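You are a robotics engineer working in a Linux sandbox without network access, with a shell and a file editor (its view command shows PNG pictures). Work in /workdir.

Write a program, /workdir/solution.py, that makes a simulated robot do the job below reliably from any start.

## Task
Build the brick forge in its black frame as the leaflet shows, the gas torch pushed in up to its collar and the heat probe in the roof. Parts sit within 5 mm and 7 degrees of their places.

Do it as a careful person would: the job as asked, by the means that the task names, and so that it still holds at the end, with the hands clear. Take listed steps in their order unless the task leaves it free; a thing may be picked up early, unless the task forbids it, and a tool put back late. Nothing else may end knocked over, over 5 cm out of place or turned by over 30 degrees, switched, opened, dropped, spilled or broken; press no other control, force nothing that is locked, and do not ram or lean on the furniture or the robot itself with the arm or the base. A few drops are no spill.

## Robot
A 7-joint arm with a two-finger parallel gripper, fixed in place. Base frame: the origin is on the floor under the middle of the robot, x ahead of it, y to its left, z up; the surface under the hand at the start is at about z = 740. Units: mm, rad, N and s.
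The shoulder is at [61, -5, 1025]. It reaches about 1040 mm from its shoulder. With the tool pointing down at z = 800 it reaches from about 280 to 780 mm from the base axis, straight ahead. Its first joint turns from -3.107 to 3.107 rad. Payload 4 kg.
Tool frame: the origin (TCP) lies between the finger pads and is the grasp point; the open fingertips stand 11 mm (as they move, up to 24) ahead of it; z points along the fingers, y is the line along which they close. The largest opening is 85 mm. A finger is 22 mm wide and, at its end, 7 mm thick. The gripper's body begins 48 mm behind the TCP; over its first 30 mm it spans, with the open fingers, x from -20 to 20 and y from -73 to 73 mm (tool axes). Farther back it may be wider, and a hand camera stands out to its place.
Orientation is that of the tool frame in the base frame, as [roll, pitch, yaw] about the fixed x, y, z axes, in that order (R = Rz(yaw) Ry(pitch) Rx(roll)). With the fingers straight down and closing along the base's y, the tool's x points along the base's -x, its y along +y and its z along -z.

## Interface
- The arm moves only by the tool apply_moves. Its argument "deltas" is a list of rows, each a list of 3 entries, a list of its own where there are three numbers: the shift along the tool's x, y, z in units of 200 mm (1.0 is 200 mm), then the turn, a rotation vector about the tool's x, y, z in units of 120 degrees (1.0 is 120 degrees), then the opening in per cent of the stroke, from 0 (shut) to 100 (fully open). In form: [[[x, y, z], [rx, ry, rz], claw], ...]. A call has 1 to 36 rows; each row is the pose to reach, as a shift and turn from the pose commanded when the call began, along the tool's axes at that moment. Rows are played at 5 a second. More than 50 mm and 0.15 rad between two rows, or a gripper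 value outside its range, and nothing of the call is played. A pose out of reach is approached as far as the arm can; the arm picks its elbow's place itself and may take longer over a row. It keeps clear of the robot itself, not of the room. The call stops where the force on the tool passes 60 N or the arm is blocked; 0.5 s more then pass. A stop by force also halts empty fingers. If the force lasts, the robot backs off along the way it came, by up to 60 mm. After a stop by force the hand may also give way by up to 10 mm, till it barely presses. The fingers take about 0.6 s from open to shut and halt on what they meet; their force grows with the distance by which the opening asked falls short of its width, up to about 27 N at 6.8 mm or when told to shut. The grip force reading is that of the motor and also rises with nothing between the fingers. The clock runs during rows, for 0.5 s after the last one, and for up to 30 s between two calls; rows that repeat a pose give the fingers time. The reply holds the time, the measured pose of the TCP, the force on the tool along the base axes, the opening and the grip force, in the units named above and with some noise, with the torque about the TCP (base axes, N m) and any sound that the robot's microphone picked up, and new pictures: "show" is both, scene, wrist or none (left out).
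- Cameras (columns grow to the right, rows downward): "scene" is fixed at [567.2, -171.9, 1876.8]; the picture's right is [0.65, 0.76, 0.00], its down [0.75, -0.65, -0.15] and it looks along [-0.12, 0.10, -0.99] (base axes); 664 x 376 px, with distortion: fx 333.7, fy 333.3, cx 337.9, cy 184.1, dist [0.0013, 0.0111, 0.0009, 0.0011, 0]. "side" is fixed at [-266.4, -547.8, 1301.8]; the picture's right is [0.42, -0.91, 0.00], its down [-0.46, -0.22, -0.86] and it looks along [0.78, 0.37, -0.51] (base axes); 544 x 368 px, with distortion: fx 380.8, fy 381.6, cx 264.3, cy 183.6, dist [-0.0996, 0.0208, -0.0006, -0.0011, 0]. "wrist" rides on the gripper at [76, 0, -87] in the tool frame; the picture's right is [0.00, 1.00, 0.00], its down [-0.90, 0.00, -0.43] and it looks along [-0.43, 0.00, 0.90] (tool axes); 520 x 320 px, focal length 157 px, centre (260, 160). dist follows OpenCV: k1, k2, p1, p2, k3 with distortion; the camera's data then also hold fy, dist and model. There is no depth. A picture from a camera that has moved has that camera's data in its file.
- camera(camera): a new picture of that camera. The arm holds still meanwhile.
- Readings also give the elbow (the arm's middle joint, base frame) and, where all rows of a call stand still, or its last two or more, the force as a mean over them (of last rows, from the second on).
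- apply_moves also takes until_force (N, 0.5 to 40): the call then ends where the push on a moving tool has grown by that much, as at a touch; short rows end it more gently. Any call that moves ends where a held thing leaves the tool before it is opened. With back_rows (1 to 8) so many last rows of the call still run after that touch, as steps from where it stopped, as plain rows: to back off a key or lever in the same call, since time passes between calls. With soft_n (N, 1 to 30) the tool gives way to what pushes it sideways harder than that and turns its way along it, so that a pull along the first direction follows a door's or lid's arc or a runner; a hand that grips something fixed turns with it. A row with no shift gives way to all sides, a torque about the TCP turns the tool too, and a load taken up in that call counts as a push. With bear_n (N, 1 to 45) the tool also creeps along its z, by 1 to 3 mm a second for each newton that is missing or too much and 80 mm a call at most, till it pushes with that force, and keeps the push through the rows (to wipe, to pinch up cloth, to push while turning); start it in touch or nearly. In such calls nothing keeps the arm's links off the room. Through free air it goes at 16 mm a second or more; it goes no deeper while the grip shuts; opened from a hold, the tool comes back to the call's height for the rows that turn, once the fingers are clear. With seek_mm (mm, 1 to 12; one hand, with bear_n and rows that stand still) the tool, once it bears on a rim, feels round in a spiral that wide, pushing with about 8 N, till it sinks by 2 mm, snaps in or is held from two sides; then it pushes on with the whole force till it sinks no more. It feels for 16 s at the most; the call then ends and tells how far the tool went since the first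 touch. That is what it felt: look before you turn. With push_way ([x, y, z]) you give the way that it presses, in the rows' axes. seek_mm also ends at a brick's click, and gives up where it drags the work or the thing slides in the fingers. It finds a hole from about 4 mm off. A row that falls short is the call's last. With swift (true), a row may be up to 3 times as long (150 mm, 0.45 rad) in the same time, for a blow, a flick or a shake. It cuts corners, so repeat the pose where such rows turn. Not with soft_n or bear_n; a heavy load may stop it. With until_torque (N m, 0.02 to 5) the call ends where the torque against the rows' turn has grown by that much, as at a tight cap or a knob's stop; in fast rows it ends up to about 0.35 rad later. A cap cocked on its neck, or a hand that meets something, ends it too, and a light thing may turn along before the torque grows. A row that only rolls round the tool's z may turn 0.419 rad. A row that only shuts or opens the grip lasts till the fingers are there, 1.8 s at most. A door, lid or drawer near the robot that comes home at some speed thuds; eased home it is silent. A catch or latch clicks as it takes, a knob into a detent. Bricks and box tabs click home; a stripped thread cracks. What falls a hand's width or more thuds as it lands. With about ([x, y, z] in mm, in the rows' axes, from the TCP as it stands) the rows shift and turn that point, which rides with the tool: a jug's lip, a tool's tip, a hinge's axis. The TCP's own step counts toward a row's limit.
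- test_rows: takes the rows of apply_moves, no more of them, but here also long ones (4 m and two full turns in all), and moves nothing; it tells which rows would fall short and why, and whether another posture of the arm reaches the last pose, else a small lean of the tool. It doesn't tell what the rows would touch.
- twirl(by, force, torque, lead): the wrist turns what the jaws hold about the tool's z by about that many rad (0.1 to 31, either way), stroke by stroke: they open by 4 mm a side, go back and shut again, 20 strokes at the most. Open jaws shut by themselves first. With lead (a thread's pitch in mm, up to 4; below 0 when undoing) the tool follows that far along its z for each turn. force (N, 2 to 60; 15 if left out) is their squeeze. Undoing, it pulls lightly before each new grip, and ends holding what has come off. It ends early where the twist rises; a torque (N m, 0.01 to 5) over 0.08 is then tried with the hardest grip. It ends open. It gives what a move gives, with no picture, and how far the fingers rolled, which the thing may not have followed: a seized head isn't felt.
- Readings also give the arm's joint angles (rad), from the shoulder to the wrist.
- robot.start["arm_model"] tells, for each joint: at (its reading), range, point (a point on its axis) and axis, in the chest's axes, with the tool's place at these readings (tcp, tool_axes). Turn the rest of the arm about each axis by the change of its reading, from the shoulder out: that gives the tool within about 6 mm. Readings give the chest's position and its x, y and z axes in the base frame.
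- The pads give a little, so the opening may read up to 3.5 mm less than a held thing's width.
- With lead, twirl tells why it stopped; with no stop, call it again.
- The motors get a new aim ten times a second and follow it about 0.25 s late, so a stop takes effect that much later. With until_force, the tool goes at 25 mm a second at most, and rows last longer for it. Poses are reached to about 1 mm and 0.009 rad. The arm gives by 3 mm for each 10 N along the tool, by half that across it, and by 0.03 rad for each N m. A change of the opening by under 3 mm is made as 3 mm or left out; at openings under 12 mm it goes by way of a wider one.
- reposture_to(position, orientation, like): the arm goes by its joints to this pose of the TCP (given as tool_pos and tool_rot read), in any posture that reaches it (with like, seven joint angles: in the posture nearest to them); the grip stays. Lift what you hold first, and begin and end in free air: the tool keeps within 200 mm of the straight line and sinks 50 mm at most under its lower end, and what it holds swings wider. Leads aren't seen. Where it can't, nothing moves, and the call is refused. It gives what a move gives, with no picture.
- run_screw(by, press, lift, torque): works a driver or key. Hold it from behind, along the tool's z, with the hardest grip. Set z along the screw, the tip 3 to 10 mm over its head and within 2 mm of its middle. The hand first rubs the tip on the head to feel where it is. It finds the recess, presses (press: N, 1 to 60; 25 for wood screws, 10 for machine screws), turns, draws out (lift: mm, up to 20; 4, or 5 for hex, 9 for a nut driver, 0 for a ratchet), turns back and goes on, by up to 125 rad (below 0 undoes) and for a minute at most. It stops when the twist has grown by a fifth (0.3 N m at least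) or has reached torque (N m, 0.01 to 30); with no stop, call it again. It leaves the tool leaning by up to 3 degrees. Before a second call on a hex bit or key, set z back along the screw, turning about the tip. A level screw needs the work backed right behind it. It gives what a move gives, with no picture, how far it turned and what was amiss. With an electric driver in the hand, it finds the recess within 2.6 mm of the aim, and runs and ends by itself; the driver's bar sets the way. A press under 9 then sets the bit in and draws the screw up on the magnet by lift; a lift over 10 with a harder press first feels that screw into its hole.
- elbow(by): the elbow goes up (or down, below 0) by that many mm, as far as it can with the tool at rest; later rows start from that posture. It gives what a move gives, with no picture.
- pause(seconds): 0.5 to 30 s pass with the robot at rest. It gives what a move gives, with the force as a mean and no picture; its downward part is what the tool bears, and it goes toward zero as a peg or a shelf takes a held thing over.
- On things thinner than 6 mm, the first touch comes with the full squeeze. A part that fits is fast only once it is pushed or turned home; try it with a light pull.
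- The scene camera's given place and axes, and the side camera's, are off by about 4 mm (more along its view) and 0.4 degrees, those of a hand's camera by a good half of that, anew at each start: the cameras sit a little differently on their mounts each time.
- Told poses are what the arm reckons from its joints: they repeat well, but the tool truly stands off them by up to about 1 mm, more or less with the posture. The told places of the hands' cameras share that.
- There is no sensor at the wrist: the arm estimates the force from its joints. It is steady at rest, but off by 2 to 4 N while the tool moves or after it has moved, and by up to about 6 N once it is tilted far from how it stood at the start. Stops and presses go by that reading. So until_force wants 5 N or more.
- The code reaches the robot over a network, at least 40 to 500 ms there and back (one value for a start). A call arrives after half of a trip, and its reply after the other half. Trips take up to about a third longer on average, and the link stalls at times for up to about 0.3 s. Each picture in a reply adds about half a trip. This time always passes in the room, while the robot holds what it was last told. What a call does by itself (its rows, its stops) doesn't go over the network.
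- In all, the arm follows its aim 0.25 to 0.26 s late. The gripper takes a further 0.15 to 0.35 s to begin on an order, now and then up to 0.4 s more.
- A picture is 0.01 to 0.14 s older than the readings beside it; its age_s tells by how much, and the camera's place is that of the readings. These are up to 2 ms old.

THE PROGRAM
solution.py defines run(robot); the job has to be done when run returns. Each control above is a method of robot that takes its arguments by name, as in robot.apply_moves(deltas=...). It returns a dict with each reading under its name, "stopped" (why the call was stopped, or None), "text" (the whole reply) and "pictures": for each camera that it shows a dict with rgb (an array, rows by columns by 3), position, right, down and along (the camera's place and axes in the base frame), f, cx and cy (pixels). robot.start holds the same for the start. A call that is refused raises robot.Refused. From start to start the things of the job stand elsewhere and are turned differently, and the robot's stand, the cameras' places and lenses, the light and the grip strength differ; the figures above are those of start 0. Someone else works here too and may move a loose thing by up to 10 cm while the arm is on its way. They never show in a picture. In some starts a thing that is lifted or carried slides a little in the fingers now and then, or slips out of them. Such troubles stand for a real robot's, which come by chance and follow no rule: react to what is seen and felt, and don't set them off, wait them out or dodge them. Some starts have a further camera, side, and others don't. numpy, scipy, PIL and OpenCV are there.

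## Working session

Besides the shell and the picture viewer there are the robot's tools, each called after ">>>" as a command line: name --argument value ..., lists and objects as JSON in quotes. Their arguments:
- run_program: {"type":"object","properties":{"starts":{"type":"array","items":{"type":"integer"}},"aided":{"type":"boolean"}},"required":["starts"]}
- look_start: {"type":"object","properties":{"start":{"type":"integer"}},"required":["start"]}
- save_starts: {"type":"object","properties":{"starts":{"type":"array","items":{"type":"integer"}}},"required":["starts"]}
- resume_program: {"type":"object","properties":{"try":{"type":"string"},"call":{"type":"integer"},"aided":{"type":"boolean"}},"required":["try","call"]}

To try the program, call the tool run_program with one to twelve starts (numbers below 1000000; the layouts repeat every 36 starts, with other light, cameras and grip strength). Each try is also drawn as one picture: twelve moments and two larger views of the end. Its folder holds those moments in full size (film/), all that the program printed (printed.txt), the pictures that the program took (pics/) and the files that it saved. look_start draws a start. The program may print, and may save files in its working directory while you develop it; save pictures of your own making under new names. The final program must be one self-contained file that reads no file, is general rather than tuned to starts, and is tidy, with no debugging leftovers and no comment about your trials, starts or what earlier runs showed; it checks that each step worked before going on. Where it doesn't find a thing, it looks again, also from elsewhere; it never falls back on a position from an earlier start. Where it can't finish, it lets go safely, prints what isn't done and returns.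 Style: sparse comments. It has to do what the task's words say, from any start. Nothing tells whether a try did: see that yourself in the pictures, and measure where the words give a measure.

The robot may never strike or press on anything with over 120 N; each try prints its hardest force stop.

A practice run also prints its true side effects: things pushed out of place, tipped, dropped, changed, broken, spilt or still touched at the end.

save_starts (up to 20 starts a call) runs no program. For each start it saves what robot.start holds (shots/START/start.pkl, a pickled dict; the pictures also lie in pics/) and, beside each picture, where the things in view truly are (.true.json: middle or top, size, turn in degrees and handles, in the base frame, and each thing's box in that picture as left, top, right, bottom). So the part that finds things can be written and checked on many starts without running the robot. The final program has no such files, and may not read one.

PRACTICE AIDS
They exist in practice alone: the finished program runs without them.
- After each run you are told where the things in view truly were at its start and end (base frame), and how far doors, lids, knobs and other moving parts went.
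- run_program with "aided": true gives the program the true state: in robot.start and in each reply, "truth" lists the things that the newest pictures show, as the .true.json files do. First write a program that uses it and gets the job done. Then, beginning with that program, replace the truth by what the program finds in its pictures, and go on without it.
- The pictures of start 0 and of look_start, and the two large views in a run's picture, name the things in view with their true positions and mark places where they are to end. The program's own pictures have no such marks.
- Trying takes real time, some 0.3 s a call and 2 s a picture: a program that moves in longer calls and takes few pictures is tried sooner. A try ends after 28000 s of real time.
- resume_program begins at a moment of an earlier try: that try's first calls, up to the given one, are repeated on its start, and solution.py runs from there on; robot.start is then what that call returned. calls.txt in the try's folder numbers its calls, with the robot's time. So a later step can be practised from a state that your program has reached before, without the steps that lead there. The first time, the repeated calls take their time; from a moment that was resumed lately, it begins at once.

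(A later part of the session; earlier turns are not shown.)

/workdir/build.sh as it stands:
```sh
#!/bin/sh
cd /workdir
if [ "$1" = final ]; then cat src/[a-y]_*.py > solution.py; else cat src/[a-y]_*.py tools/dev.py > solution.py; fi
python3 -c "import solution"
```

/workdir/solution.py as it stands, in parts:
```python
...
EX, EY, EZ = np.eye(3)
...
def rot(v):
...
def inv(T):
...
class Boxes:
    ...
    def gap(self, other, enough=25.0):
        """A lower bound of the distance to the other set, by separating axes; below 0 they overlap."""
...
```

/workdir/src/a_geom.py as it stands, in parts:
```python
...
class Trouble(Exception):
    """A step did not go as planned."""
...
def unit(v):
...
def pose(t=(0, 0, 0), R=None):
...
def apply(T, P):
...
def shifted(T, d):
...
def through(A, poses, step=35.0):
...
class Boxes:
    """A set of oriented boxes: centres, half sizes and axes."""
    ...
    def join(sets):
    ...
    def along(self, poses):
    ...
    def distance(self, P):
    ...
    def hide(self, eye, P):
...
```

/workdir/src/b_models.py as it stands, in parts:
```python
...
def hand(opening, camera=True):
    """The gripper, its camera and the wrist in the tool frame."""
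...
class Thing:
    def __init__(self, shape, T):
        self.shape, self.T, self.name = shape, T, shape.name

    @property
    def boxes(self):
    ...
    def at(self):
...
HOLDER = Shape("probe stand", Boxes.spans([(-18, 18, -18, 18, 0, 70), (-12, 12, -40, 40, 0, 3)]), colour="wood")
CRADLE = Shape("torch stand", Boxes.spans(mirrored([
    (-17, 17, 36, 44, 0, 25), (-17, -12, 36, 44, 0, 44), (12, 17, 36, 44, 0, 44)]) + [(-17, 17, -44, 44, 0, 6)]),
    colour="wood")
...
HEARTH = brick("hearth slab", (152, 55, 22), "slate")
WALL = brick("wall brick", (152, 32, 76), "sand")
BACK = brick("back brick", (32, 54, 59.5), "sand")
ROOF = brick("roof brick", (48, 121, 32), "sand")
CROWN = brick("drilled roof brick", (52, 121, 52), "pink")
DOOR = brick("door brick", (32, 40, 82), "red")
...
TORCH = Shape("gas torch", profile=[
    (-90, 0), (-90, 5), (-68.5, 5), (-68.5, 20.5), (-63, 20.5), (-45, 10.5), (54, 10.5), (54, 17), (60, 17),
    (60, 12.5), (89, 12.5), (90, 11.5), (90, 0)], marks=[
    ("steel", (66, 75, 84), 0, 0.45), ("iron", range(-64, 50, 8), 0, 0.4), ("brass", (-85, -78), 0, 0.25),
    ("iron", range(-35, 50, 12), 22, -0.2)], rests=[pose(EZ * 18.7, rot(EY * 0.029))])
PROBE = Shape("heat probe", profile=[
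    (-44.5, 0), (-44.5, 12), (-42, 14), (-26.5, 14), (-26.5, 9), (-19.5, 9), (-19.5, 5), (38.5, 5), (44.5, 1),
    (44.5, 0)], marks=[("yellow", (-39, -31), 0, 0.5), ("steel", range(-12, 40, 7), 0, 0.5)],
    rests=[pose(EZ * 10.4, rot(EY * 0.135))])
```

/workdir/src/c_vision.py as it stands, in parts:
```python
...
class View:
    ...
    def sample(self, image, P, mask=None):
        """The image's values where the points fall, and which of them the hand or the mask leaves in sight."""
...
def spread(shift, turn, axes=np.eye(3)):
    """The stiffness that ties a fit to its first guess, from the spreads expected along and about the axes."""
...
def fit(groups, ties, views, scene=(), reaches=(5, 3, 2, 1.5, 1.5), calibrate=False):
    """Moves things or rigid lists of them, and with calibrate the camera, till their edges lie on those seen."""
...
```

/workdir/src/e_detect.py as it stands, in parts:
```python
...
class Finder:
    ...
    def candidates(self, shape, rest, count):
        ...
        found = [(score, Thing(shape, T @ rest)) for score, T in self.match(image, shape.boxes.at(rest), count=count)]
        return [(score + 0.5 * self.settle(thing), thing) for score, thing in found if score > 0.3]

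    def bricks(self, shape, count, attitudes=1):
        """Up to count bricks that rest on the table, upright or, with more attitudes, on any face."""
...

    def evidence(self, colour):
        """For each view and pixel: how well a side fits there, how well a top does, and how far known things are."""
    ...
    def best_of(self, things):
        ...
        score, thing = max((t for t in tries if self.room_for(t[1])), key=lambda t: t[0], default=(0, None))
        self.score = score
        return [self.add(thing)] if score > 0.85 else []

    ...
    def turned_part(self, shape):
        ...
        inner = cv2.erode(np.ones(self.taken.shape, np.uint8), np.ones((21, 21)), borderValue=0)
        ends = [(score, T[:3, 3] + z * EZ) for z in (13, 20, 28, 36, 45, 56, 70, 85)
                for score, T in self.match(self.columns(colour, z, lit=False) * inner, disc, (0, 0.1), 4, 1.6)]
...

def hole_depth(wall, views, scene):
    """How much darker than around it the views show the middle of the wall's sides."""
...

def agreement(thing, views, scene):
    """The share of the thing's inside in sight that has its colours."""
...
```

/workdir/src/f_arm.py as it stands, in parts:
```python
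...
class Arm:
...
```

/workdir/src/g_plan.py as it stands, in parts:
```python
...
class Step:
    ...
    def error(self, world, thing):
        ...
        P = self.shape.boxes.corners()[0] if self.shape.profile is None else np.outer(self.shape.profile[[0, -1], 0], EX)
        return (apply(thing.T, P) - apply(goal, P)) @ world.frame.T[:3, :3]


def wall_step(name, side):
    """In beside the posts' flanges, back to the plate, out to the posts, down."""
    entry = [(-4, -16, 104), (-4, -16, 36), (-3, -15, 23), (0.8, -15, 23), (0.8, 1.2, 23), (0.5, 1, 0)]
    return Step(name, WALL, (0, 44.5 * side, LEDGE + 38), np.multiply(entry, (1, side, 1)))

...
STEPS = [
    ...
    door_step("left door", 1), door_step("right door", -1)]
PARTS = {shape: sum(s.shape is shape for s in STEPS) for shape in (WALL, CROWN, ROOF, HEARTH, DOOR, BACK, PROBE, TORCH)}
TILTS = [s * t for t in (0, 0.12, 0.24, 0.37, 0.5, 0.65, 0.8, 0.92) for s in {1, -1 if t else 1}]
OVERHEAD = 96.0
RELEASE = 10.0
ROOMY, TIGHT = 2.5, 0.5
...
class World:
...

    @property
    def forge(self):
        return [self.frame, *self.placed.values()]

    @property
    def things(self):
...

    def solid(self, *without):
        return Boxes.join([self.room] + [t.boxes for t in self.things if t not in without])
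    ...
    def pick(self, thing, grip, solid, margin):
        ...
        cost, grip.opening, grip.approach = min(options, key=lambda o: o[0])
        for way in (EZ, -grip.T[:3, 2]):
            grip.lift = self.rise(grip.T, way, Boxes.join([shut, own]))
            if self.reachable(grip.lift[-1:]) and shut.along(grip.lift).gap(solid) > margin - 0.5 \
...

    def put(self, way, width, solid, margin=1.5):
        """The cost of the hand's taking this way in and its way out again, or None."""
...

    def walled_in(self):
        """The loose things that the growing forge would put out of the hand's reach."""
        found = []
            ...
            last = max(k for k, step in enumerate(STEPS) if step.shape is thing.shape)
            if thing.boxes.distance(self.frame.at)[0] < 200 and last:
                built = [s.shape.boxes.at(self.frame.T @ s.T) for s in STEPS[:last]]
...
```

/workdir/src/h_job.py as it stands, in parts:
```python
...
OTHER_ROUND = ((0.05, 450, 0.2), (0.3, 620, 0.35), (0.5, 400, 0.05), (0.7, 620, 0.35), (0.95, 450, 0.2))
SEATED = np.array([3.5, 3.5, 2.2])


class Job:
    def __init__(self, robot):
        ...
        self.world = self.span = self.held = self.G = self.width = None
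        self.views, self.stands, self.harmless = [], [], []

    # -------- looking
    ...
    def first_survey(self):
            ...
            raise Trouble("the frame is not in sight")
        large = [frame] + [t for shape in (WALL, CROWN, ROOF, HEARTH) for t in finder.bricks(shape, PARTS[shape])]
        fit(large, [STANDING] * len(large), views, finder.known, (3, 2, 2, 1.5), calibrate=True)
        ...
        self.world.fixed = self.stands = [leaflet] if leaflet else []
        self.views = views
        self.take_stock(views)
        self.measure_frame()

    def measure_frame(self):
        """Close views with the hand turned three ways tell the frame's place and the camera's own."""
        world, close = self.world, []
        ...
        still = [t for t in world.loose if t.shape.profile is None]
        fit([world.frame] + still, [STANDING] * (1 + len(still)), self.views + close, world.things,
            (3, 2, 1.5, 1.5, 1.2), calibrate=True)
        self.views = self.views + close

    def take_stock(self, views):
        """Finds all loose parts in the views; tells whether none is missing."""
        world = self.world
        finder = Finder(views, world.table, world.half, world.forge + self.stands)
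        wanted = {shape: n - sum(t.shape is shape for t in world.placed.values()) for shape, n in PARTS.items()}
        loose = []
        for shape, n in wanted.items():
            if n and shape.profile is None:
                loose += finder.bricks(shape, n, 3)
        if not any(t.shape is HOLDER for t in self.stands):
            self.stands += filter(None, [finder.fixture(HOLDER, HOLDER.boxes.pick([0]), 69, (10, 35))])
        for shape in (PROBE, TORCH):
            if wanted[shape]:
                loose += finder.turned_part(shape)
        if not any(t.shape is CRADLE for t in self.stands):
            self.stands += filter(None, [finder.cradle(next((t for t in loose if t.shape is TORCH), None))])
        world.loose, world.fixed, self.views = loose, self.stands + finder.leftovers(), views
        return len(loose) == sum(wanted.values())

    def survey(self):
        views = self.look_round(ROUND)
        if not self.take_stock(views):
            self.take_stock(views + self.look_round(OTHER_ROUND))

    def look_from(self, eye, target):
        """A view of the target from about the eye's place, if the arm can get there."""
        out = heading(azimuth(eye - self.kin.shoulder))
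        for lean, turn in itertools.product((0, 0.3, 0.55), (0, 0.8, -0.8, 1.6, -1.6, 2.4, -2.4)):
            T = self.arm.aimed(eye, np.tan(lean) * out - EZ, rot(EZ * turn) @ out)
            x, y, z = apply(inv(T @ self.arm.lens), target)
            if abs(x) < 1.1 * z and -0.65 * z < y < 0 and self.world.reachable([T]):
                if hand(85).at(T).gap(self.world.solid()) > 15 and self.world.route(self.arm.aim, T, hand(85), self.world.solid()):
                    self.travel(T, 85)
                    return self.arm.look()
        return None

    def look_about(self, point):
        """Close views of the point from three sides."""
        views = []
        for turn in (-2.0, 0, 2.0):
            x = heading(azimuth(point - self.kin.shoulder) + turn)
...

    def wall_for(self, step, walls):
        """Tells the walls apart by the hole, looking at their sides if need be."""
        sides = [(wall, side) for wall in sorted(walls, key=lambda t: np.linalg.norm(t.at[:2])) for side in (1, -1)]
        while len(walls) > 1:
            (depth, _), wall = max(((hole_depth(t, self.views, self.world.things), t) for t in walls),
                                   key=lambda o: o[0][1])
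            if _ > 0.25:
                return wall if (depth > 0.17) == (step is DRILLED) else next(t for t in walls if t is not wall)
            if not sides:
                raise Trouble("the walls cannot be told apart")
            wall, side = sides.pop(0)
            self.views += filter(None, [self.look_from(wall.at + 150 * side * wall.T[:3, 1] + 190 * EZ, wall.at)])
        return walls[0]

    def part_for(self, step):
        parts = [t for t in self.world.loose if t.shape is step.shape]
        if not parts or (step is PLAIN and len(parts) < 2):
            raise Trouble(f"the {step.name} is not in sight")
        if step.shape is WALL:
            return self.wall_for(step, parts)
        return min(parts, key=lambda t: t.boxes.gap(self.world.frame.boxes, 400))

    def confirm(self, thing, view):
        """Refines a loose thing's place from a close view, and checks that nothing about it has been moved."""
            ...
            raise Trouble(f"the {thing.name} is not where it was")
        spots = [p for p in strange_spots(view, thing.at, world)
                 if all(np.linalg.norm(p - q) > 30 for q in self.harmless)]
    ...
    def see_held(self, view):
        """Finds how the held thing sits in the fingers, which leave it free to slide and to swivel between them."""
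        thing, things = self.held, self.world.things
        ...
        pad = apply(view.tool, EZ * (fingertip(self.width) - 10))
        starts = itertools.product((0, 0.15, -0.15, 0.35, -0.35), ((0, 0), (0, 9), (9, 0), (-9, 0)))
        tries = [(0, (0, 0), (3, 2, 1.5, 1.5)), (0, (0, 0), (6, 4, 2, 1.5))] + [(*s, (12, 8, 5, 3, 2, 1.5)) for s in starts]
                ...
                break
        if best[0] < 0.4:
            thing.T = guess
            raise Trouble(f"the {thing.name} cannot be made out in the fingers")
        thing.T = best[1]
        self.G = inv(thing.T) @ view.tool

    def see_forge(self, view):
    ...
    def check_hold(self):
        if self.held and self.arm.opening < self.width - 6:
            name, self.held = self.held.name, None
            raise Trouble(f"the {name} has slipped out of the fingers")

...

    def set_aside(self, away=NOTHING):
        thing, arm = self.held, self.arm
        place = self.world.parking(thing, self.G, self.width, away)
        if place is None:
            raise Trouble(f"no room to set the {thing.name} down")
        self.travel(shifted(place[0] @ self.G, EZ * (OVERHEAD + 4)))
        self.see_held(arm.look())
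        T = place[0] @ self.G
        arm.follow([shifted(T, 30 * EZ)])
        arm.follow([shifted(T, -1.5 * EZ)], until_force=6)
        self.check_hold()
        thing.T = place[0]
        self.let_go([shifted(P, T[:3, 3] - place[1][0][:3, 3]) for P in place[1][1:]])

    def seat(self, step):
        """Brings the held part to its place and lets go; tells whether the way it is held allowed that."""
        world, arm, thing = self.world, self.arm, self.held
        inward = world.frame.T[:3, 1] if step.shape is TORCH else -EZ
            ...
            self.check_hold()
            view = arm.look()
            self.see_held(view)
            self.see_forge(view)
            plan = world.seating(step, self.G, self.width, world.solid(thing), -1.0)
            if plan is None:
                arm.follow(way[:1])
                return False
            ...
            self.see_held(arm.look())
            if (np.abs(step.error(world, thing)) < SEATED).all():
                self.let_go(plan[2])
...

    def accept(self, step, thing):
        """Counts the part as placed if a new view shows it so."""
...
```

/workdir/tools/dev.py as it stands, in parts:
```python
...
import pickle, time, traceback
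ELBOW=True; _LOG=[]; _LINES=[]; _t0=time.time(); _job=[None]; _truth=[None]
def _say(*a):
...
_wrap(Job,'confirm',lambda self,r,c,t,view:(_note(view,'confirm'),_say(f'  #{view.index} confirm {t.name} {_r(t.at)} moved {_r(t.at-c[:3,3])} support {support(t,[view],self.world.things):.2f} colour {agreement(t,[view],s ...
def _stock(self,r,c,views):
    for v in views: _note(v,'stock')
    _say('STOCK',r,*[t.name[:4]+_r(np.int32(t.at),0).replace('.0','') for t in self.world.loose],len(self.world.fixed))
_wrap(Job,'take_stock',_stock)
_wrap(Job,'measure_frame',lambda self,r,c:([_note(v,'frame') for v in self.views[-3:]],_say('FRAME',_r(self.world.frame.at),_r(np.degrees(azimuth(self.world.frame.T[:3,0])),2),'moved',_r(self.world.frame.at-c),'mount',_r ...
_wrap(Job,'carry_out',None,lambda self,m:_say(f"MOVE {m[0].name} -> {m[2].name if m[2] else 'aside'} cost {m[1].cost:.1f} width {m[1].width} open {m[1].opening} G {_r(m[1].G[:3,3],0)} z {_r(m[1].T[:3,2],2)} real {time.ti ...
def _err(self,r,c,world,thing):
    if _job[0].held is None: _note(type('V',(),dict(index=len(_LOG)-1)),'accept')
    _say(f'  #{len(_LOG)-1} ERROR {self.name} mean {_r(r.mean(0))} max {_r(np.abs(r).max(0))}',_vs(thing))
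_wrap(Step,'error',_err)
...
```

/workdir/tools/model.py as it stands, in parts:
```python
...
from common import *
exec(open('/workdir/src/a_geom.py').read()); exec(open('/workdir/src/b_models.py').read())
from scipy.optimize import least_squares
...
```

```bash
cd /workdir; python3 - <<'E'
p='src/e_detect.py'; s=open(p).read()
s=s.replace("return [self.add(thing)] if score > 0.85 else []","return [self.add(thing)] if score > 0.92 else []")
s=s.replace("        self.score = score\n","")
old=s[s.index('    def bricks(self'):s.index('    def evidence(self')]
new='''    def missing(self, shape):
        return PARTS[shape] - sum(t.shape is shape for t in self.known)

    def bricks(self, shape, attitudes=3, sure=0.0):
        """The missing bricks that rest on the table, upright or, with more attitudes, on any face."""
        options, found = [], []
        for rest in shape.rests[:attitudes]:
            if sum(score > 1.0 for score, _, _ in options) < self.missing(shape):
                options += self.candidates(shape, rest, self.missing(shape) + 1)
        for score, edges, thing in sorted(options, key=lambda o: -o[0]):
            if score > 0.78 and edges > sure and self.missing(shape) and self.room_for(thing):
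                found.append(self.add(thing))
        return found

    def anywhere(self, shape):
        if shape.profile is None:
            return self.tumbled(shape) or self.bricks(shape)
        return self.turned_part(shape)

'''
s=s.replace(old,new)
s=s.replace('''        return [(score + 0.5 * self.settle(thing), thing) for score, thing in found if score > 0.3]''','''        found = [(score, self.settle(thing), thing) for score, thing in found if score > 0.3]
        return [(score + 0.5 * edges, edges, thing) for score, edges, thing in found]''')
s=s.replace("for z in (13, 20, 28, 36, 45, 56, 70, 85)","for z in (13, 20, 28, 36, 45, 56, 70, 85, 108, 140, 162)")
old=s[s.index('def hole_depth('):s.index('def agreement(')]
new='''def hole_signs(thing, axis, radius, views, scene):
    """How unlike their surroundings the middles of the two faces across the axis look, times a weight; that weight."""
    others = Boxes.join(t.boxes for t in scene if t is not thing)
    circle = np.roll([(0, np.cos(a), np.sin(a)) for a in np.arange(12) * np.pi / 6], axis, 1)
    total = np.zeros(2)
    for view in views:
        eye = apply(inv(thing.T), view.T[:3, 3])
        face = np.eye(3)[axis] * np.sign(eye) * thing.shape.boxes.h[0]
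        weight = unit(eye - face)[axis] * np.sign(eye[axis]) - 0.1
        P = apply(thing.T, face + np.concatenate([circle * r for r in (0.3 * radius, 0.6 * radius, radius + 9)]))
        tone, ok = view.sample(view.tone, P)
        if weight > 0 and ok.all() and not others.hide(view.T[:3, 3], P).any():
            total += weight * np.array([np.abs(tone[:24] - np.median(tone[24:], 0))[:, :2].sum(1).mean(), 1])
    return total


def note_holes(thing, views, scene):
    """Gathers the signs of a wall's hole, and rolls the square roof brick so that its z axis follows its hole."""
    if thing.shape is WALL:
        thing.hole = thing.hole + hole_signs(thing, 1, 13.5, views, scene)
    elif thing.shape is CROWN:
        x, z = (hole_signs(thing, axis, 6, views, scene) for axis in (0, 2))
        if (x[0] - 0.1 * x[1]) - (z[0] - 0.1 * z[1]) > 0.02:
            thing.T = thing.T @ pose(R=rot(EY * np.pi / 2))


def stays(thing, views, scene):
    """Whether the views show the thing where it was."""
    twin, others = Thing(thing.shape, thing.T), [t for t in scene if t is not thing]
    fit([twin], [spread(1.0, 0.01)], views, others, (2, 1.5))
    return support(twin, views, others) + 0.3 * agreement(twin, views, others) > 0.88


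'''
s=s.replace(old,new)
open(p,'w').write(s)
p='src/b_models.py'; s=open(p).read()
s=s.replace('''        self.shape, self.T, self.name = shape, T, shape.name
''','''        self.shape, self.T, self.name = shape, T, shape.name
        self.hole = np.zeros(2)
''')
s+='''PARTS = {WALL: 2, CROWN: 1, ROOF: 2, HEARTH: 1, DOOR: 2, BACK: 1, PROBE: 1, TORCH: 1}
'''
open(p,'w').write(s)

p='src/g_plan.py'; s=open(p).read()
i=s.index('PARTS = {shape'); s=s[:i]+s[s.index('\n',i)+1:]
s=s.replace('''@ world.frame.T[:3, :3]


def wall_step''','''@ world.frame.T[:3, :3]

    def seated(self, world, thing, slack=0.0):
        return (np.abs(self.error(world, thing)) < SEATED + slack).all()


def wall_step''')
s=s.replace('''OVERHEAD = 96.0
''','''SEATED = np.array([3.5, 3.5, 2.4])
OVERHEAD = 96.0
''')
s=s.replace('''    def solid(self, *without):''','''    @property
    def undone(self):
        return [step for step in STEPS if step not in self.placed]

    def solid(self, *without):''')
old=s[s.index('''        for way in (EZ, -grip.T[:3, 2]):
            grip.lift'''):s.index('    def put(self')]
new='''        stuck = thing.shape is TORCH and DRILLED in self.placed and thing.boxes.gap(self.placed[DRILLED].boxes) < 1
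        drawn = [shifted(grip.T, -40 * stuck * thing.T[:3, 0])]
        for way in (EZ, -grip.T[:3, 2]):
            path = self.rise(drawn[0], way, Boxes.join([shut, own]))
            grip.lift = drawn * int(stuck) + path
            if self.reachable(path[-1:]) and shut.along(grip.lift).gap(solid) > margin - 0.5 \\
                    and own.along(path).gap(solid) > min(0.5, thing.boxes.gap(solid) - 1):
                return cost
        return None

'''
s=s.replace(old,new)
s=s.replace('def walled_in(self):','def walled_in(self, part):').replace("The loose things that the growing forge would put","The loose things, but for that part, that the growing forge would put")
s=s.replace("if thing.boxes.distance(self.frame.at)[0] < 200 and last:","if thing is not part and thing.boxes.distance(self.frame.at)[0] < 200 and last:")
open(p,'w').write(s)

p='src/h_job.py'; s=open(p).read()
s=s.replace("SEATED = np.array([3.5, 3.5, 2.2])\n","")
s=s.replace("        self.views, self.stands, self.harmless = [], [], []\n","        self.stands, self.harmless, self.cleared = [], [], False\n")
s=s.replace("finder.bricks(shape, PARTS[shape])]","finder.bricks(shape, 1, 0.5)]")
s=s.replace('''        self.views = views
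        self.take_stock(views)
        self.measure_frame()
''','''        self.take_stock(views)
        views += self.measure_frame(views)
        if not self.take_stock(views):
            self.take_stock(views + self.look_round(OTHER_ROUND))
''')
s=s.replace("def measure_frame(self):","def measure_frame(self, views):")
s=s.replace("self.views + close, world.things,","views + close, world.things,").replace("        self.views = self.views + close\n","        return close\n")
old=s[s.index('    def take_stock'):s.index('    def look_from')]
new='''    def take_stock(self, views):
        """Keeps the loose parts that the views show where they were and seeks the rest; tells whether all are found."""
        world = self.world
        kept = [t for t in world.loose if stays(t, views, world.things)]
        finder = Finder(views, world.table, world.half, world.forge + self.stands + kept)
        for step in world.undone[:1]:
            if step.shape.profile is not None and finder.missing(step.shape):
                way = step.way(world, step.goals(world)[0])
                finder.best_of([Thing(step.shape, T) for T in through(way[1], way[2:], 9)])
        for shape in PARTS:
            if shape.profile is None:
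                finder.bricks(shape, sure=0.7)
        if not any(t.shape is HOLDER for t in self.stands):
            self.stands += filter(None, [finder.fixture(HOLDER, HOLDER.boxes.pick([0]), 69, (10, 35))])
        for shape in sorted(PARTS, key=lambda s: s.profile is None):
            while finder.missing(shape) and finder.anywhere(shape):
                pass
        world.loose = [t for t in finder.known if t.shape in PARTS and t not in world.forge]
        if not any(t.shape is CRADLE for t in self.stands):
            self.stands += filter(None, [finder.cradle(next((t for t in world.loose if t.shape is TORCH), None))])
        world.fixed, self.cleared = self.stands + finder.leftovers(), False
        for thing in world.loose:
            note_holes(thing, views, world.things)
        return not any(finder.missing(shape) for shape in PARTS)

    def check_placed(self, views):
        """Counts those placed parts as loose again that the views show out of their places."""
        world = self.world
        for step, thing in list(world.placed.items()):
            if not stays(thing, views, world.things):
                finder = Finder(views, world.table, world.half, [t for t in world.things if t is not thing])
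                for found in finder.best_of([Thing(step.shape, thing.T)]) or finder.anywhere(step.shape):
                    if not step.seated(world, found, 1.0):
                        print(f"the {step.name} is out of its place")
                        del world.placed[step]
                        world.loose.append(found)

    def survey(self, spot):
        views = self.look_about(spot) + self.look_round(ROUND)
        if not self.take_stock(views):
            views += self.look_round(OTHER_ROUND)
            self.take_stock(views)
        if np.linalg.norm((spot - self.world.frame.at)[:2]) < 250:
            self.check_placed(views)

'''
s=s.replace(old,new)
old=s[s.index('    def wall_for'):s.index('    def confirm')]
new='''    def wall_for(self, step, walls):
        """Tells the two walls apart by the hole, looking at their sides if need be."""
        sides = list(itertools.product(sorted(walls, key=lambda t: np.linalg.norm(t.at[:2])), (1, -1)))
        while True:
            unsure, sure = sorted(walls, key=lambda t: t.hole[1])
            if sure.hole[1] > 0.25:
                return sure if (sure.hole[0] > 0.17 * sure.hole[1]) == (step is DRILLED) else unsure
            if not sides:
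                raise Trouble("the walls cannot be told apart")
            wall, side = sides.pop(0)
            note_holes(wall, self.look_from(wall.at + 150 * side * wall.T[:3, 1] + 190 * EZ, wall.at), self.world.things)

    def part_for(self, step):
        world = self.world
        parts = [t for t in world.loose if t.shape is step.shape]
        if len(parts) < (sum(s.shape is WALL for s in world.undone) if step.shape is WALL else 1):
            raise Trouble(f"the {step.name} is not in sight")
        if step.shape is WALL and len(parts) == 2:
            return self.wall_for(step, parts)
        return min(parts, key=lambda t: np.linalg.norm(t.at - step.goals(world)[0][:3, 3]))

'''
s=s.replace(old,new)
s=s.replace('''                    return self.arm.look()
        return None
''','''                    return [self.arm.look()]
        return []
''')
s=s.replace('''        spots = [p for p in strange_spots(view, thing.at, world)''','''        note_holes(thing, [view], world.things)
        spots = [p for p in strange_spots(view, thing.at, world)''')
s=s.replace('''            name, self.held = self.held.name, None
            raise Trouble(f"the {name} has slipped out of the fingers")''','''            thing, self.held = self.held, None
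            self.world.loose.remove(thing)
            self.arm.grip(self.width)
            raise Trouble(f"the {thing.name} has slipped out of the fingers")''')
s=s.replace("((0, 0), (0, 9), (9, 0), (-9, 0)))","((0, 0), (0, 9), (9, 0), (-9, 0), (24, 0), (-24, 0)))")
s=s.replace("if (np.abs(step.error(world, thing)) < SEATED).all():","if step.seated(world, thing):")
old=s[s.index('    def set_aside'):s.index('    def seat(self')]
new='''    def set_aside(self, away=NOTHING):
        thing, arm, world = self.held, self.arm, self.world
        place = world.parking(thing, self.G, self.width, away) or world.parking(thing, self.G, self.width, NOTHING)
        if place is None:
            raise Trouble(f"no room to set the {thing.name} down")
        goal, out = place
        self.travel(shifted(goal @ self.G, EZ * (OVERHEAD + 4)))
        seen = self.see_held(arm.look())
        T = goal @ self.G
        if seen:
            arm.follow([shifted(T, 30 * EZ)])
        arm.follow([shifted(T, -(1.5 if seen else 10) * EZ)], until_force=6)
        self.check_hold()
        thing.T = goal
        self.let_go([shifted(P, arm.aim[:3, 3] - out[0][:3, 3]) for P in out[1:]])

'''
s=s.replace(old,new)
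s=s.replace('''        if best[0] < 0.4:
            thing.T = guess
            raise Trouble(f"the {thing.name} cannot be made out in the fingers")
        thing.T = best[1]
        self.G = inv(thing.T) @ view.tool
''','''        thing.T = best[1] if best[0] > 0.4 else guess
        self.G = inv(thing.T) @ view.tool
        return best[0] > 0.4
''')
s=s.replace('''"""Finds how the held thing sits in the fingers, which leave it free to slide and to swivel between them."""''','''"""Finds how the held thing has slid or swivelled between the fingers; tells whether it could be made out."""''')
s=s.replace('''            view = arm.look()
            self.see_held(view)
            self.see_forge(view)
            plan = world.seating(step, self.G, self.width, world.solid(thing), -1.0)
            if plan is None:
''','''            view = arm.look()
            seen = self.see_held(view)
            self.see_forge(view)
            plan = world.seating(step, self.G, self.width, world.solid(thing), -1.0)
            if plan is None or not seen:
''')
old=s[s.index('    def accept'):]
new='''    def see_placed(self, step, thing):
        world, view = self.world, self.arm.look()
        fit([thing], [spread(np.array([2, 2, 0.5]), np.array([0.01, 0.01, 0.03]))], [view], world.things, (4, 3, 2, 1.5))
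        if support(thing, [view], world.things) < 0.45:
            raise Trouble(f"the {step.name} is not seen in its place")

    def carry_out(self, move):
        if self.take(move.thing, move.grip, move.step):
            if move.step and self.seat(move.step):
                self.see_placed(move.step, move.thing)
            else:
                self.set_aside(move.away)

    def clear_hand(self):
        """Sets down what is held and lifts the hand."""
        if self.held:
            self.set_aside()
        self.arm.follow(self.world.rise(self.arm.aim, EZ, hand(round(self.arm.opening))), until_force=15)

    def advance(self, step):
        """Counts the step as done if its part is in place, else makes one move toward that."""
        world, part = self.world, self.part_for(step)
        if step.seated(world, part, 0.5):
            world.loose.remove(part)
            world.placed[step] = part
            return
        moves = () if self.cleared else (world.aside(t, NOTHING) for t in world.walled_in(part))
        move = next(filter(None, moves), None)
        self.cleared = move is None
        move = move or world.next_move(step, part)
        if move is None:
            raise Trouble(f"the {step.name} cannot be reached")
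        self.carry_out(move)

    def build(self):
        self.first_survey()
        world, troubled = self.world, False
        moves, troubles = collections.Counter(), collections.Counter()
        while world.undone:
            step = world.undone[0]
            moves[step] += 1
            if moves[step] > 24 or max(troubles.values(), default=0) > 3:
                raise Trouble(f"the {step.name} could not be placed")
            try:
                if troubled:
                    spot = self.arm.aim[:3, 3]
                    self.clear_hand()
                    self.survey(spot)
                    troubled = False
                self.advance(world.undone[0])
                if not world.undone:
                    self.check_placed(self.look_about(world.frame.at))
            except Trouble as trouble:
                print(f"{step.name}: {trouble}")
                troubles[step, str(trouble)] += 1
                troubled = True

    def withdraw(self):
        if self.world:
            if self.held:
                self.set_aside()
            self.travel(self.world.raised(self.arm.aim, hand(85), 280, 480))


def run(robot):
    job = Job(robot)
    for part in (job.build, job.withdraw):
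        try:
            part()
        except (Trouble, robot.Refused) as trouble:
            print(f"stopped: {trouble}")
    undone = [step.name for step in (job.world.undone if job.world else STEPS)]
    print("not done: " + ", ".join(undone) if undone else "the forge is built")
'''
s=s.replace(old,new)
open(p,'w').write(s)
p='tools/dev.py'; s=open(p).read()
s=s.replace("ELBOW=True","ELBOW=False")
s=s.replace("lambda self,r,c:([_note(v,'frame') for v in self.views[-3:]]","lambda self,r,c,views:([_note(v,'frame') for v in r]").replace("lambda self:self.world.frame.at.copy()","lambda self,views:self.world.frame.at.copy()")
s=s.replace('''    if _job[0].held is None: _note(type('V',(),dict(index=len(_LOG)-1)),'accept')
''','''    if np.abs(r).max()>40: return
    if _job[0].held is None: _note(type('V',(),dict(index=len(_LOG)-1)),'accept')
''')
s=s.replace("def _stock(self,r,c,views):","""def _stays(thing,views,scene,f=stays):
    r=f(thing,views,scene)
    if not r: _say('  NOT STAYING',thing.name,_r(thing.at,0),f'{support(thing,views,scene):.2f} {agreement(thing,views,scene):.2f}')
    return r
stays=_stays
_wrap(Finder,'anywhere',lambda self,r,c,shape:_say('  ANYWHERE',shape.name,*[(_r(t.at,0),_r(t.T[2,:3],2),round(support(t,self.views,self.known),2),_vs(t)) for t in r]))
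_wrap(Job,'check_placed',lambda self,r,c,views:([_note(v,'placed') for v in views],_say('PLACED',*[f'{support(t,views,self.world.things):.2f}' for t in self.world.placed.values()])))
def _stock(self,r,c,views):""")
s=s.replace("_say('STOCK',r,*[t.name[:4]+_r(np.int32(t.at),0).replace('.0','') for t in self.world.loose],len(self.world.fixed))","_say('STOCK',r,len(self.world.loose),[t.name[:5] for t in self.world.fixed],'holes',*[_r([t.hole[0]/max(t.hole[1],.01),t.hole[1]],2) for t in self.world.loose if t.shape is WALL],'crown',*[_r([hole_signs(t,a,6,views,self.world.things) for a in (0,2)],2) for t in self.world.loose if t.shape is CROWN])")
open(p,'w').write(s)
E
./build.sh
```

```text
(no output)
```

>>> run_program --starts '[5,4]' --aided true

```text
start 5: the program ran to its end; ended at 257 s after 128 calls; force stops 0; side effects: back brick is still touched; picture: runs/014_start5/film.png
truly, at the start (base frame, mm): hearth slab middle [304.0, 58.0, 751.0], turned 19.0 degrees; plain wall brick middle [515.0, 507.0, 778.0], turned 97.0 degrees; drilled wall brick middle [479.0, 322.0, 778.0], turned -75.0 degrees; back brick middle [603.0, 235.0, 770.0], turned -17.0 degrees; roof brick middle [341.0, 481.0, 756.0], turned 69.0 degrees; door brick middle [595.0, 168.0, 781.0], turned 25.0 degrees; roof brick middle [325.0, -304.0, 756.0], turned 18.0 degrees; door brick middle [290.0, -180.0, 781.0], turned 68.0 degrees; drilled roof brick middle [334.0, -72.0, 766.0], turned -4.0 degrees; gas torch middle [445.0, -215.0, 776.0], turned -90.0 degrees; heat probe middle [580.0, -194.0, 750.0], turned 48.0 degrees; leaflet middle [777.0, 148.0, 873.0], turned -93.0 degrees
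truly, at the end (base frame, mm): hearth slab middle [476.0, 110.0, 765.0], turned 90.0 degrees; plain wall brick middle [475.0, 156.0, 798.0], turned -90.0 degrees; drilled wall brick middle [476.0, 64.0, 798.0], turned 90.0 degrees; back brick middle [510.0, 112.0, 906.0], turned 71.0 degrees; roof brick middle [341.0, 481.0, 756.0], turned 69.0 degrees; door brick middle [595.0, 168.0, 781.0], turned 25.0 degrees; roof brick middle [325.0, -304.0, 756.0], turned 18.0 degrees; door brick middle [290.0, -180.0, 781.0], turned 68.0 degrees; drilled roof brick middle [334.0, -72.0, 766.0], turned -4.0 degrees; gas torch middle [445.0, -215.0, 776.0], turned -90.0 degrees; heat probe middle [580.0, -194.0, 750.0], turned 48.0 degrees; leaflet middle [777.0, 148.0, 873.0], turned -93.0 degrees
back brick: the arm was stopped on its way
back brick: the arm was stopped on its way
back brick: the arm was stopped on its way
back brick: the arm was stopped on its way
stopped: the back brick could not be placed
stopped: the arm was stopped on its way
not done: back brick, back roof brick, front roof brick, drilled roof brick, gas torch, heat probe, left door, right door

start 4: the program ran to its end; ended at 747 s after 373 calls; force stops 0; side effects: none; picture: runs/014_start4/film.png
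truly, at the start (base frame, mm): hearth slab middle [681.0, 117.0, 751.0], turned -4.0 degrees; plain wall brick middle [447.0, 470.0, 778.0], turned 65.0 degrees; drilled wall brick middle [521.0, 257.0, 778.0], turned -122.0 degrees; back brick middle [333.0, 132.0, 770.0], turned -55.0 degrees; roof brick middle [358.0, 266.0, 756.0], turned -21.0 degrees; door brick middle [349.0, -168.0, 781.0], turned -48.0 degrees; roof brick middle [384.0, -355.0, 756.0], turned 75.0 degrees; door brick middle [354.0, 26.0, 781.0], turned 148.0 degrees; drilled roof brick middle [676.0, -177.0, 766.0], turned -108.0 degrees; gas torch middle [477.0, -92.0, 761.0], turned 37.0 degrees; heat probe middle [487.0, 167.0, 750.0], turned -96.0 degrees
truly, at the end (base frame, mm): hearth slab middle [526.0, 61.0, 765.0], turned 90.0 degrees; plain wall brick middle [526.0, 106.0, 798.0], turned 90.0 degrees; drilled wall brick middle [525.0, 15.0, 798.0], turned -90.0 degrees; back brick middle [586.0, 63.0, 806.0], turned 90.0 degrees; roof brick middle [578.0, 60.0, 852.0], turned 90.0 degrees; door brick middle [349.0, -168.0, 781.0], turned -48.0 degrees; roof brick middle [473.0, 60.0, 852.0], turned -90.0 degrees; door brick middle [354.0, 26.0, 781.0], turned 148.0 degrees; drilled roof brick middle [419.0, 212.0, 766.0], turned 168.0 degrees; gas torch middle [526.0, -61.0, 798.0], turned -90.0 degrees; heat probe middle [485.0, 158.0, 750.0], turned -95.0 degrees
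gas torch: something new lies near the gas torch
heat probe: the heat probe is not where it was
heat probe: the heat probe cannot be reached
heat probe: the heat probe cannot be reached
heat probe: the heat probe cannot be reached
heat probe: the heat probe cannot be reached
stopped: the heat probe could not be placed
not done: heat probe, left door, right door
```

```bash
cd /workdir; tools/show.sh 014_start5 | grep -v " forge \| confirm " | head -60; echo ======; tools/show.sh 014_start4 | grep -v " forge \| confirm \| held \|ERROR" | cut -c1-150
```

```text
  ANYWHERE heat probe ('[579,-193,751]', '[-0.11,0,0.99]', np.float64(0.91), 'tr [-0.8,0.8,1.2] tilt 82')
  ANYWHERE gas torch ('[445,-214,775]', '[0.04,-0,1]', np.float64(0.8), 'tr [0.3,0.6,-0.6] tilt 0')
STOCK True 11 ['leafl', 'probe', 'torch', 'clutt', 'clutt'] holes [0.37,1.28] [0.04,1.49] crown [[0,0.32],[0.45,0.79]]
FRAME [475.4,110.5,740] 0.06 moved [0.6,-0.1,-0] mount [0.1,0.2,0.6,1,3.1,1.2]
STOCK True 11 ['leafl', 'probe', 'torch', 'clutt', 'clutt'] holes [0.38,3.79] [0.04,2.99] crown [[0.01,0.8],[0.98,1.37]]
MOVE hearth slab -> hearth slab cost 2.6 width 55.0 open 67 G [-9,0,21] z [-0.08,0.22,-0.97] real 52
  #9 held hearth slab shift [0.1,0.6,-1.1] turn [-2,2,-4] s 0.92 tr [0.1,0.8,-0.7] tilt 0 f[-170.4,-51.6,110.3]
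  #10 held hearth slab shift [-0.8,-0.5,-0.1] turn [-0,2,1] s 0.86 tr [0.7,0.5,-0.8] tilt 0 f[-3.8,-1.1,73.2]
  #11 held hearth slab shift [1.6,-0.2,-1] turn [1,-3,0] s 0.89 tr [-1.7,0.2,-1.2] tilt 0 f[-1.3,-0.3,23.9]
  #11 ERROR hearth slab mean [-1.3,-0.3,-1.1] max [1.5,0.7,1.3] tr [-1.7,0.2,-1.2] tilt 0
  #12 ERROR hearth slab mean [-1,-0,-1.3] max [1.1,0.1,1.4] tr [-1.5,0.5,-1.3] tilt 0
MOVE wall brick -> plain wall cost 0.4 width 32.0 open 58 G [0,0,33] z [-0,-0,-1] real 96
  #14 held wall brick shift [0.2,0.1,-0.3] turn [2,0,-2] s 0.78 tr [-0.1,0.4,0.4] tilt 0 f[40.1,395.8,137.4]
  #15 held wall brick shift [-1.1,0.1,0.6] turn [1,3,1] s 0.88 tr [1,-0.2,0.6] tilt 0 f[-3.5,28.3,93.7]
   t131 play 6 jaws 0/31.9 [9] off [-0.2,-0.3,2.6] [1,1,-2] F [-2,-1,-2] stopped in row 6: the force on the tool changed by as much a 
  #16 held wall brick shift [-0.1,0.4,-0.8] turn [5,-2,0] s 0.87 tr [1.1,0.9,0.1] tilt 0 f[0.5,45.4,58.1]
  #16 ERROR plain wall mean [0.5,0.9,0.6] max [0.6,1.2,0.9] tr [1.1,0.9,0.1] tilt 0
  #17 ERROR plain wall mean [0.6,0.5,0.6] max [0.7,1,0.7] tr [1.2,-0.5,0] tilt 0
MOVE wall brick -> drilled wall cost 0.4 width 32.0 open 58 G [0,0,33] z [0,-0,-1] real 141
  #19 held wall brick shift [-0.8,0.2,1.5] turn [2,-1,3] s 0.89 tr [0.6,0.2,1] tilt 0 f[4.3,212.7,139.1]
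  #20 held wall brick shift [-0.5,0.1,1] turn [1,9,0] s 0.92 tr [0.2,0.3,1.7] tilt 0 f[-3.5,-28.1,93.7]
   t174 play 6 jaws 0/31.9 [9] off [0.5,-0.1,3.8] [-2,1,2] F [-3,1,-0] stopped in row 6: the force on the tool changed by as much a 
  #21 held wall brick shift [-0.4,-0,-1] turn [-0,7,0] s 0.92 tr [0.9,0.7,1] tilt 0 f[1.2,-45.7,59.1]
  #21 ERROR drilled wall mean [1.2,-1.2,1.6] max [1.5,1.4,2.1] tr [0.9,0.7,1] tilt 0
  #22 ERROR drilled wall mean [1.3,-1.1,1.5] max [1.4,1.5,1.8] tr [1,0.8,0.9] tilt 0
MOVE back brick -> back brick cost 0.9 width 32.0 open 44 G [0,4,39] z [0.23,-0.07,-0.97] real 193
  #24 held back brick shift [0.9,-0.1,0.2] turn [1,-0,-4] s 0.76 tr [0.2,0.4,-0.3] tilt 0 f[127.9,124.6,129.8]
  #25 held back brick shift [-0.8,-0,1.1] turn [1,2,-1] s 0.80 tr [0.1,1,0.6] tilt 0 f[53.5,1.5,133.7]
  #26 held back brick shift [3.5,0.4,-3.2] turn [4,35,2] s 0.81 tr [-0.2,-5.1,-1.5] tilt 0 f[60.3,-4.7,64.6]
  #26 ERROR back brick mean [0.3,-4.7,-1.2] max [0.6,5.9,2.2] tr [-0.2,-5.1,-1.5] tilt 0
  #27 held back brick shift [-3.5,0.1,1.8] turn [-1,-30,1] s 0.84 tr [0.1,0.5,-0.6] tilt 2 f[53.6,5.9,134.5]
   t223 play 32 jaws 0/31.9 [9] off [-7.2,-0.2,69.3] [76,-3,372] F [-1,-1,-1]  
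  #28 held back brick shift [0.9,-0.5,0] turn [-3,-10,-0] s 0.87 tr [0.7,0.2,-0.1] tilt 0 f[54.2,1.4,134]
   t225 play 4 jaws 0/31.9 [15] off [-1.7,1.8,-0.3] [74,-1,370] F [-2,-2,-1]  
   t226 play 4 jaws 0/31.9 [9] off [-2.7,4.1,0.2] [84,15,359] F [0,-1,-2]  
  #29 held back brick shift [1.7,0.3,0.1] turn [1,-37,7] s 0.87 tr [0.7,0.3,0.1] tilt 1 f[53.2,3.5,134.2]
   t228 play 9 jaws 0/31.9 [9] off [-9.9,6.2,70] [89,50,350] F [-1,-0,-2]  
  #30 held back brick shift [-0.1,-0.2,-0.6] turn [-1,-0,0] s 0.87 tr [-0.2,0.7,-0.5] tilt 1 f[52,3,133.7]
   t229 play 4 jaws 0/31.9 [15] off [-4.3,5.7,0.4] [84,44,352] F [-2,0,-2]  
   t230 play 4 jaws 0/31.9 [9] off [-5.2,4.1,0.6] [84,44,351] F [0,0,-1]  
  #31 held back brick shift [-0.1,0.4,0.4] turn [5,-1,3] s 0.89 tr [0.1,0.5,0.3] tilt 0 f[50.4,1.8,134.4]
   t232 play 9 jaws 0/31.9 [9] off [-11.4,3.8,69.7] [80,46,348] F [1,-0,-1]  
  #32 held back brick shift [-0,0.1,0.4] turn [2,0,1] s 0.90 tr [0,-0,0.1] tilt 1 f[49.2,1.7,134.3]
   t234 play 4 jaws 0/31.9 [15] off [-5.6,3.1,0.2] [80,46,348] F [-1,-1,-2]  
   t235 play 3 jaws 0/31.9 [9] off [-7.1,2.6,1.1] [72,50,343] F [-2,-2,-2]  
  #33 held back brick shift [-0,-0.3,-0.1] turn [-3,-2,-1] s 0.89 tr [0.3,0.8,0.3] tilt 1 f[47.5,0.4,134.5]
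   t237 play 8 jaws 0/31.9 [9] off [-15.8,1.8,69.9] [75,52,343] F [-2,-1,-1]  
  #34 held back brick shift [0.1,0.2,0.1] turn [2,2,3] s 0.89 tr [0.5,0.2,0] tilt 1 f[46.8,-0.3,134.2]
   t239 play 3 jaws 0/31.9 [15] off [-9.9,1.1,0.3] [75,52,343] F [-2,-0,-0]  
   t240 play 3 jaws 0/31.9 [9] off [-10.2,1.4,1.3] [73,50,341] F [-1,-0,-0]  
  #35 held back brick shift [-0.1,-0.3,0.3] turn [-0,-0,-1] s 0.84 tr [0.2,-0.2,0.8] tilt 1 f[44.5,-0.7,135]
   t242 play 8 jaws 0/31.9 [9] off [-17.6,-1.2,70.3] [66,45,335] F [0,0,-1]  
  #36 held back brick shift [-0.1,0.3,-0.1] turn [2,0,3] s 0.89 tr [0.3,0.5,0.3] tilt 1 f[43.7,-1.1,134.5]
   t243 play 3 jaws 0/31.9 [15] off [-12,-1.9,1.1] [66,45,335] F [-2,0,-2]  
   t244 play 3 jaws 0/31.9 [9] off [-12.6,-0.5,1.4] [63,45,332] F [-1,-2,-1]  
  #37 held back brick shift [0.2,-0,-0.1] turn [-0,-0,0] s 0.86 tr [0.6,0.5,0.7] tilt 1 f[42,-2.1,134.9]
   t246 play 8 jaws 0/31.9 [9] off [-20.1,1.4,70.2] [64,45,332] F [-1,-2,-0]  
  #38 held back brick shift [0,-0.1,-0.1] turn [-1,-1,-1] s 0.83 tr [0.6,0.2,0.2] tilt 1 f[40.9,-2.4,134.4]
   t248 play 3 jaws 0/31.9 [15] off [-14.8,1.7,1.8] [64,45,332] F [-0,-1,-3]  
   t249 play 3 jaws 0/31.9  off [-15.3,2.7,-22.1] [63,45,323] F [-1,-1,-3]  
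======
  ANYWHERE heat probe ('[487,168,751]', '[-0.13,0,0.99]', np.float64(0.94), 'tr [-0.1,1.3,1.2] tilt 82')
  ANYWHERE gas torch ('[477,-92,760]', '[-0.09,0,1]', np.float64(0.83), 'tr [0.1,0.1,-0.8] tilt 4')
STOCK True 11 ['leafl', 'probe', 'torch', 'clutt', 'clutt'] holes [0.6,0.97] [0.03,1.72] crown [[0.02,0.8],[2.3,2.4]]
FRAME [524.9,60.5,740] -0.01 moved [-0.3,-0.8,-0] mount [0.2,0.6,1,1.4,-0.8,3.4]
STOCK True 11 ['leafl', 'probe', 'torch', 'clutt', 'clutt'] holes [0.59,2.95] [0.03,3.44] crown [[0.01,0.8],[2.66,2.85]]
MOVE hearth slab -> hearth slab cost 0.9 width 55.0 open 67 G [0,0,17] z [-0,0,-1] real 50
MOVE wall brick -> plain wall cost 0.4 width 32.0 open 58 G [0,0,33] z [0,0,-1] real 96
MOVE wall brick -> drilled wall cost 0.4 width 32.0 open 58 G [0,0,33] z [-0,-0,-1] real 126
MOVE back brick -> back brick cost 0.4 width 32.0 open 58 G [0,0,25] z [-0,-0,-1] real 157
MOVE roof brick -> back roof brick cost 0.6 width 48.0 open 74 G [0,0,17] z [0,-0,-1] real 197
MOVE roof brick -> front roof brick cost 0.4 width 48.0 open 74 G [0,0,9] z [-0,0,-1] real 240
MOVE drilled roof brick -> drilled roof brick cost 0.9 width 52.0 open 78 G [0,0,33] z [-0,0,-1] real 277
MOVE gas torch -> gas torch cost 0.1 width 21 open 47 G [27,0,11] z [-0.12,-0.09,-0.99] real 314
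   t304 play 4 jaws 0/20.8 [9] off [-0.4,0.1,-0.3] [-1,-3,0] F [-2,-3,-6]  
MOVE gas torch -> gas torch cost 0.2 width 21 open 47 G [27,0,11] z [0.21,-0.03,-0.98] real 381
TROUBLE something new lies near the gas torch
  NOT STAYING heat probe [487,168,751] 0.37 0.58
  ANYWHERE heat probe ('[486,164,794]', '[-0.4,-0.01,0.92]', np.float64(0.41), 'tr [1.4,5.7,44.3] tilt 82')
STOCK True 4 ['leafl', 'probe', 'torch', 'clutt', 'clutt', 'clutt'] holes crown
  NOT STAYING back brick [586,61,806] 0.00 0.00
  ANYWHERE back brick
  NOT STAYING drilled roof brick [526,61,862] 0.28 0.49
  ANYWHERE drilled roof brick
PLACED 0.69 0.77 0.87 0.00 0.92 0.89 0.28
MOVE gas torch -> gas torch cost 0.1 width 21 open 47 G [27,0,11] z [0.17,-0.02,-0.99] real 435
   t481 play 4 jaws 0/20.8 [9] off [-0.6,0.2,-1.3] [-0,7,0] F [-1,-3,-6]  
   t492 play 4 jaws 0/20.8 [9] off [-0.4,-35.4,2.1] [-3,2,2] F [-2,-0,2] stopped in row 3: the force on the tool changed by as much a 
   t504 play 1 jaws 0/20.8 [6] off [0.8,-0.4,0.4] [1,1,-2] F [1,1,1] stopped in row 1: the force on the tool changed by as much a 
MOVE gas torch -> gas torch cost 0.2 width 21 open 47 G [27,0,11] z [0.02,0.21,-0.98] real 614
   t545 play 4 jaws 0/20.8 [9] off [-0.3,-0.9,-0.3] [4,8,-0] F [-1,-3,-7]  
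MOVE heat probe -> heat probe cost 1.2 width 28 open 40 G [-50,-0,14] z [0.47,-0.34,-0.81] real 693
TROUBLE the heat probe is not where it was
  NOT STAYING heat probe [486,164,794] 0.29 0.52
  ANYWHERE heat probe ('[485,159,752]', '[-0.16,-0.01,0.99]', np.float64(0.89), 'tr [0.1,0.6,2.2] tilt 82')
STOCK True 3 ['leafl', 'probe', 'torch', 'clutt', 'clutt', 'clutt'] holes crown
  NOT STAYING back brick [586,61,806] 0.00 0.00
  ANYWHERE back brick
  NOT STAYING drilled roof brick [525,61,862] 0.27 0.51
  ANYWHERE drilled roof brick
PLACED 0.54 0.71 0.88 0.00 0.86 0.85 0.27 0.88
TROUBLE the heat probe cannot be reached
STOCK True 3 ['leafl', 'probe', 'torch', 'clutt', 'clutt', 'clutt'] holes crown
TROUBLE the heat probe cannot be reached
STOCK True 3 ['leafl', 'probe', 'torch', 'clutt', 'clutt', 'clutt'] holes crown
  NOT STAYING hearth slab [525,61,763] 0.12 0.00
  ANYWHERE hearth slab
  NOT STAYING back brick [586,61,806] 0.00 0.00
  ANYWHERE back brick
  NOT STAYING drilled roof brick [525,61,862] 0.26 0.46
  ANYWHERE drilled roof brick
PLACED 0.12 0.84 0.91 0.00 0.85 0.85 0.26 0.84
TROUBLE the heat probe cannot be reached
STOCK True 3 ['leafl', 'probe', 'torch', 'clutt', 'clutt', 'clutt'] holes crown
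TROUBLE the heat probe cannot be reached
TROUBLE the heat probe could not be placed
END real 876
```

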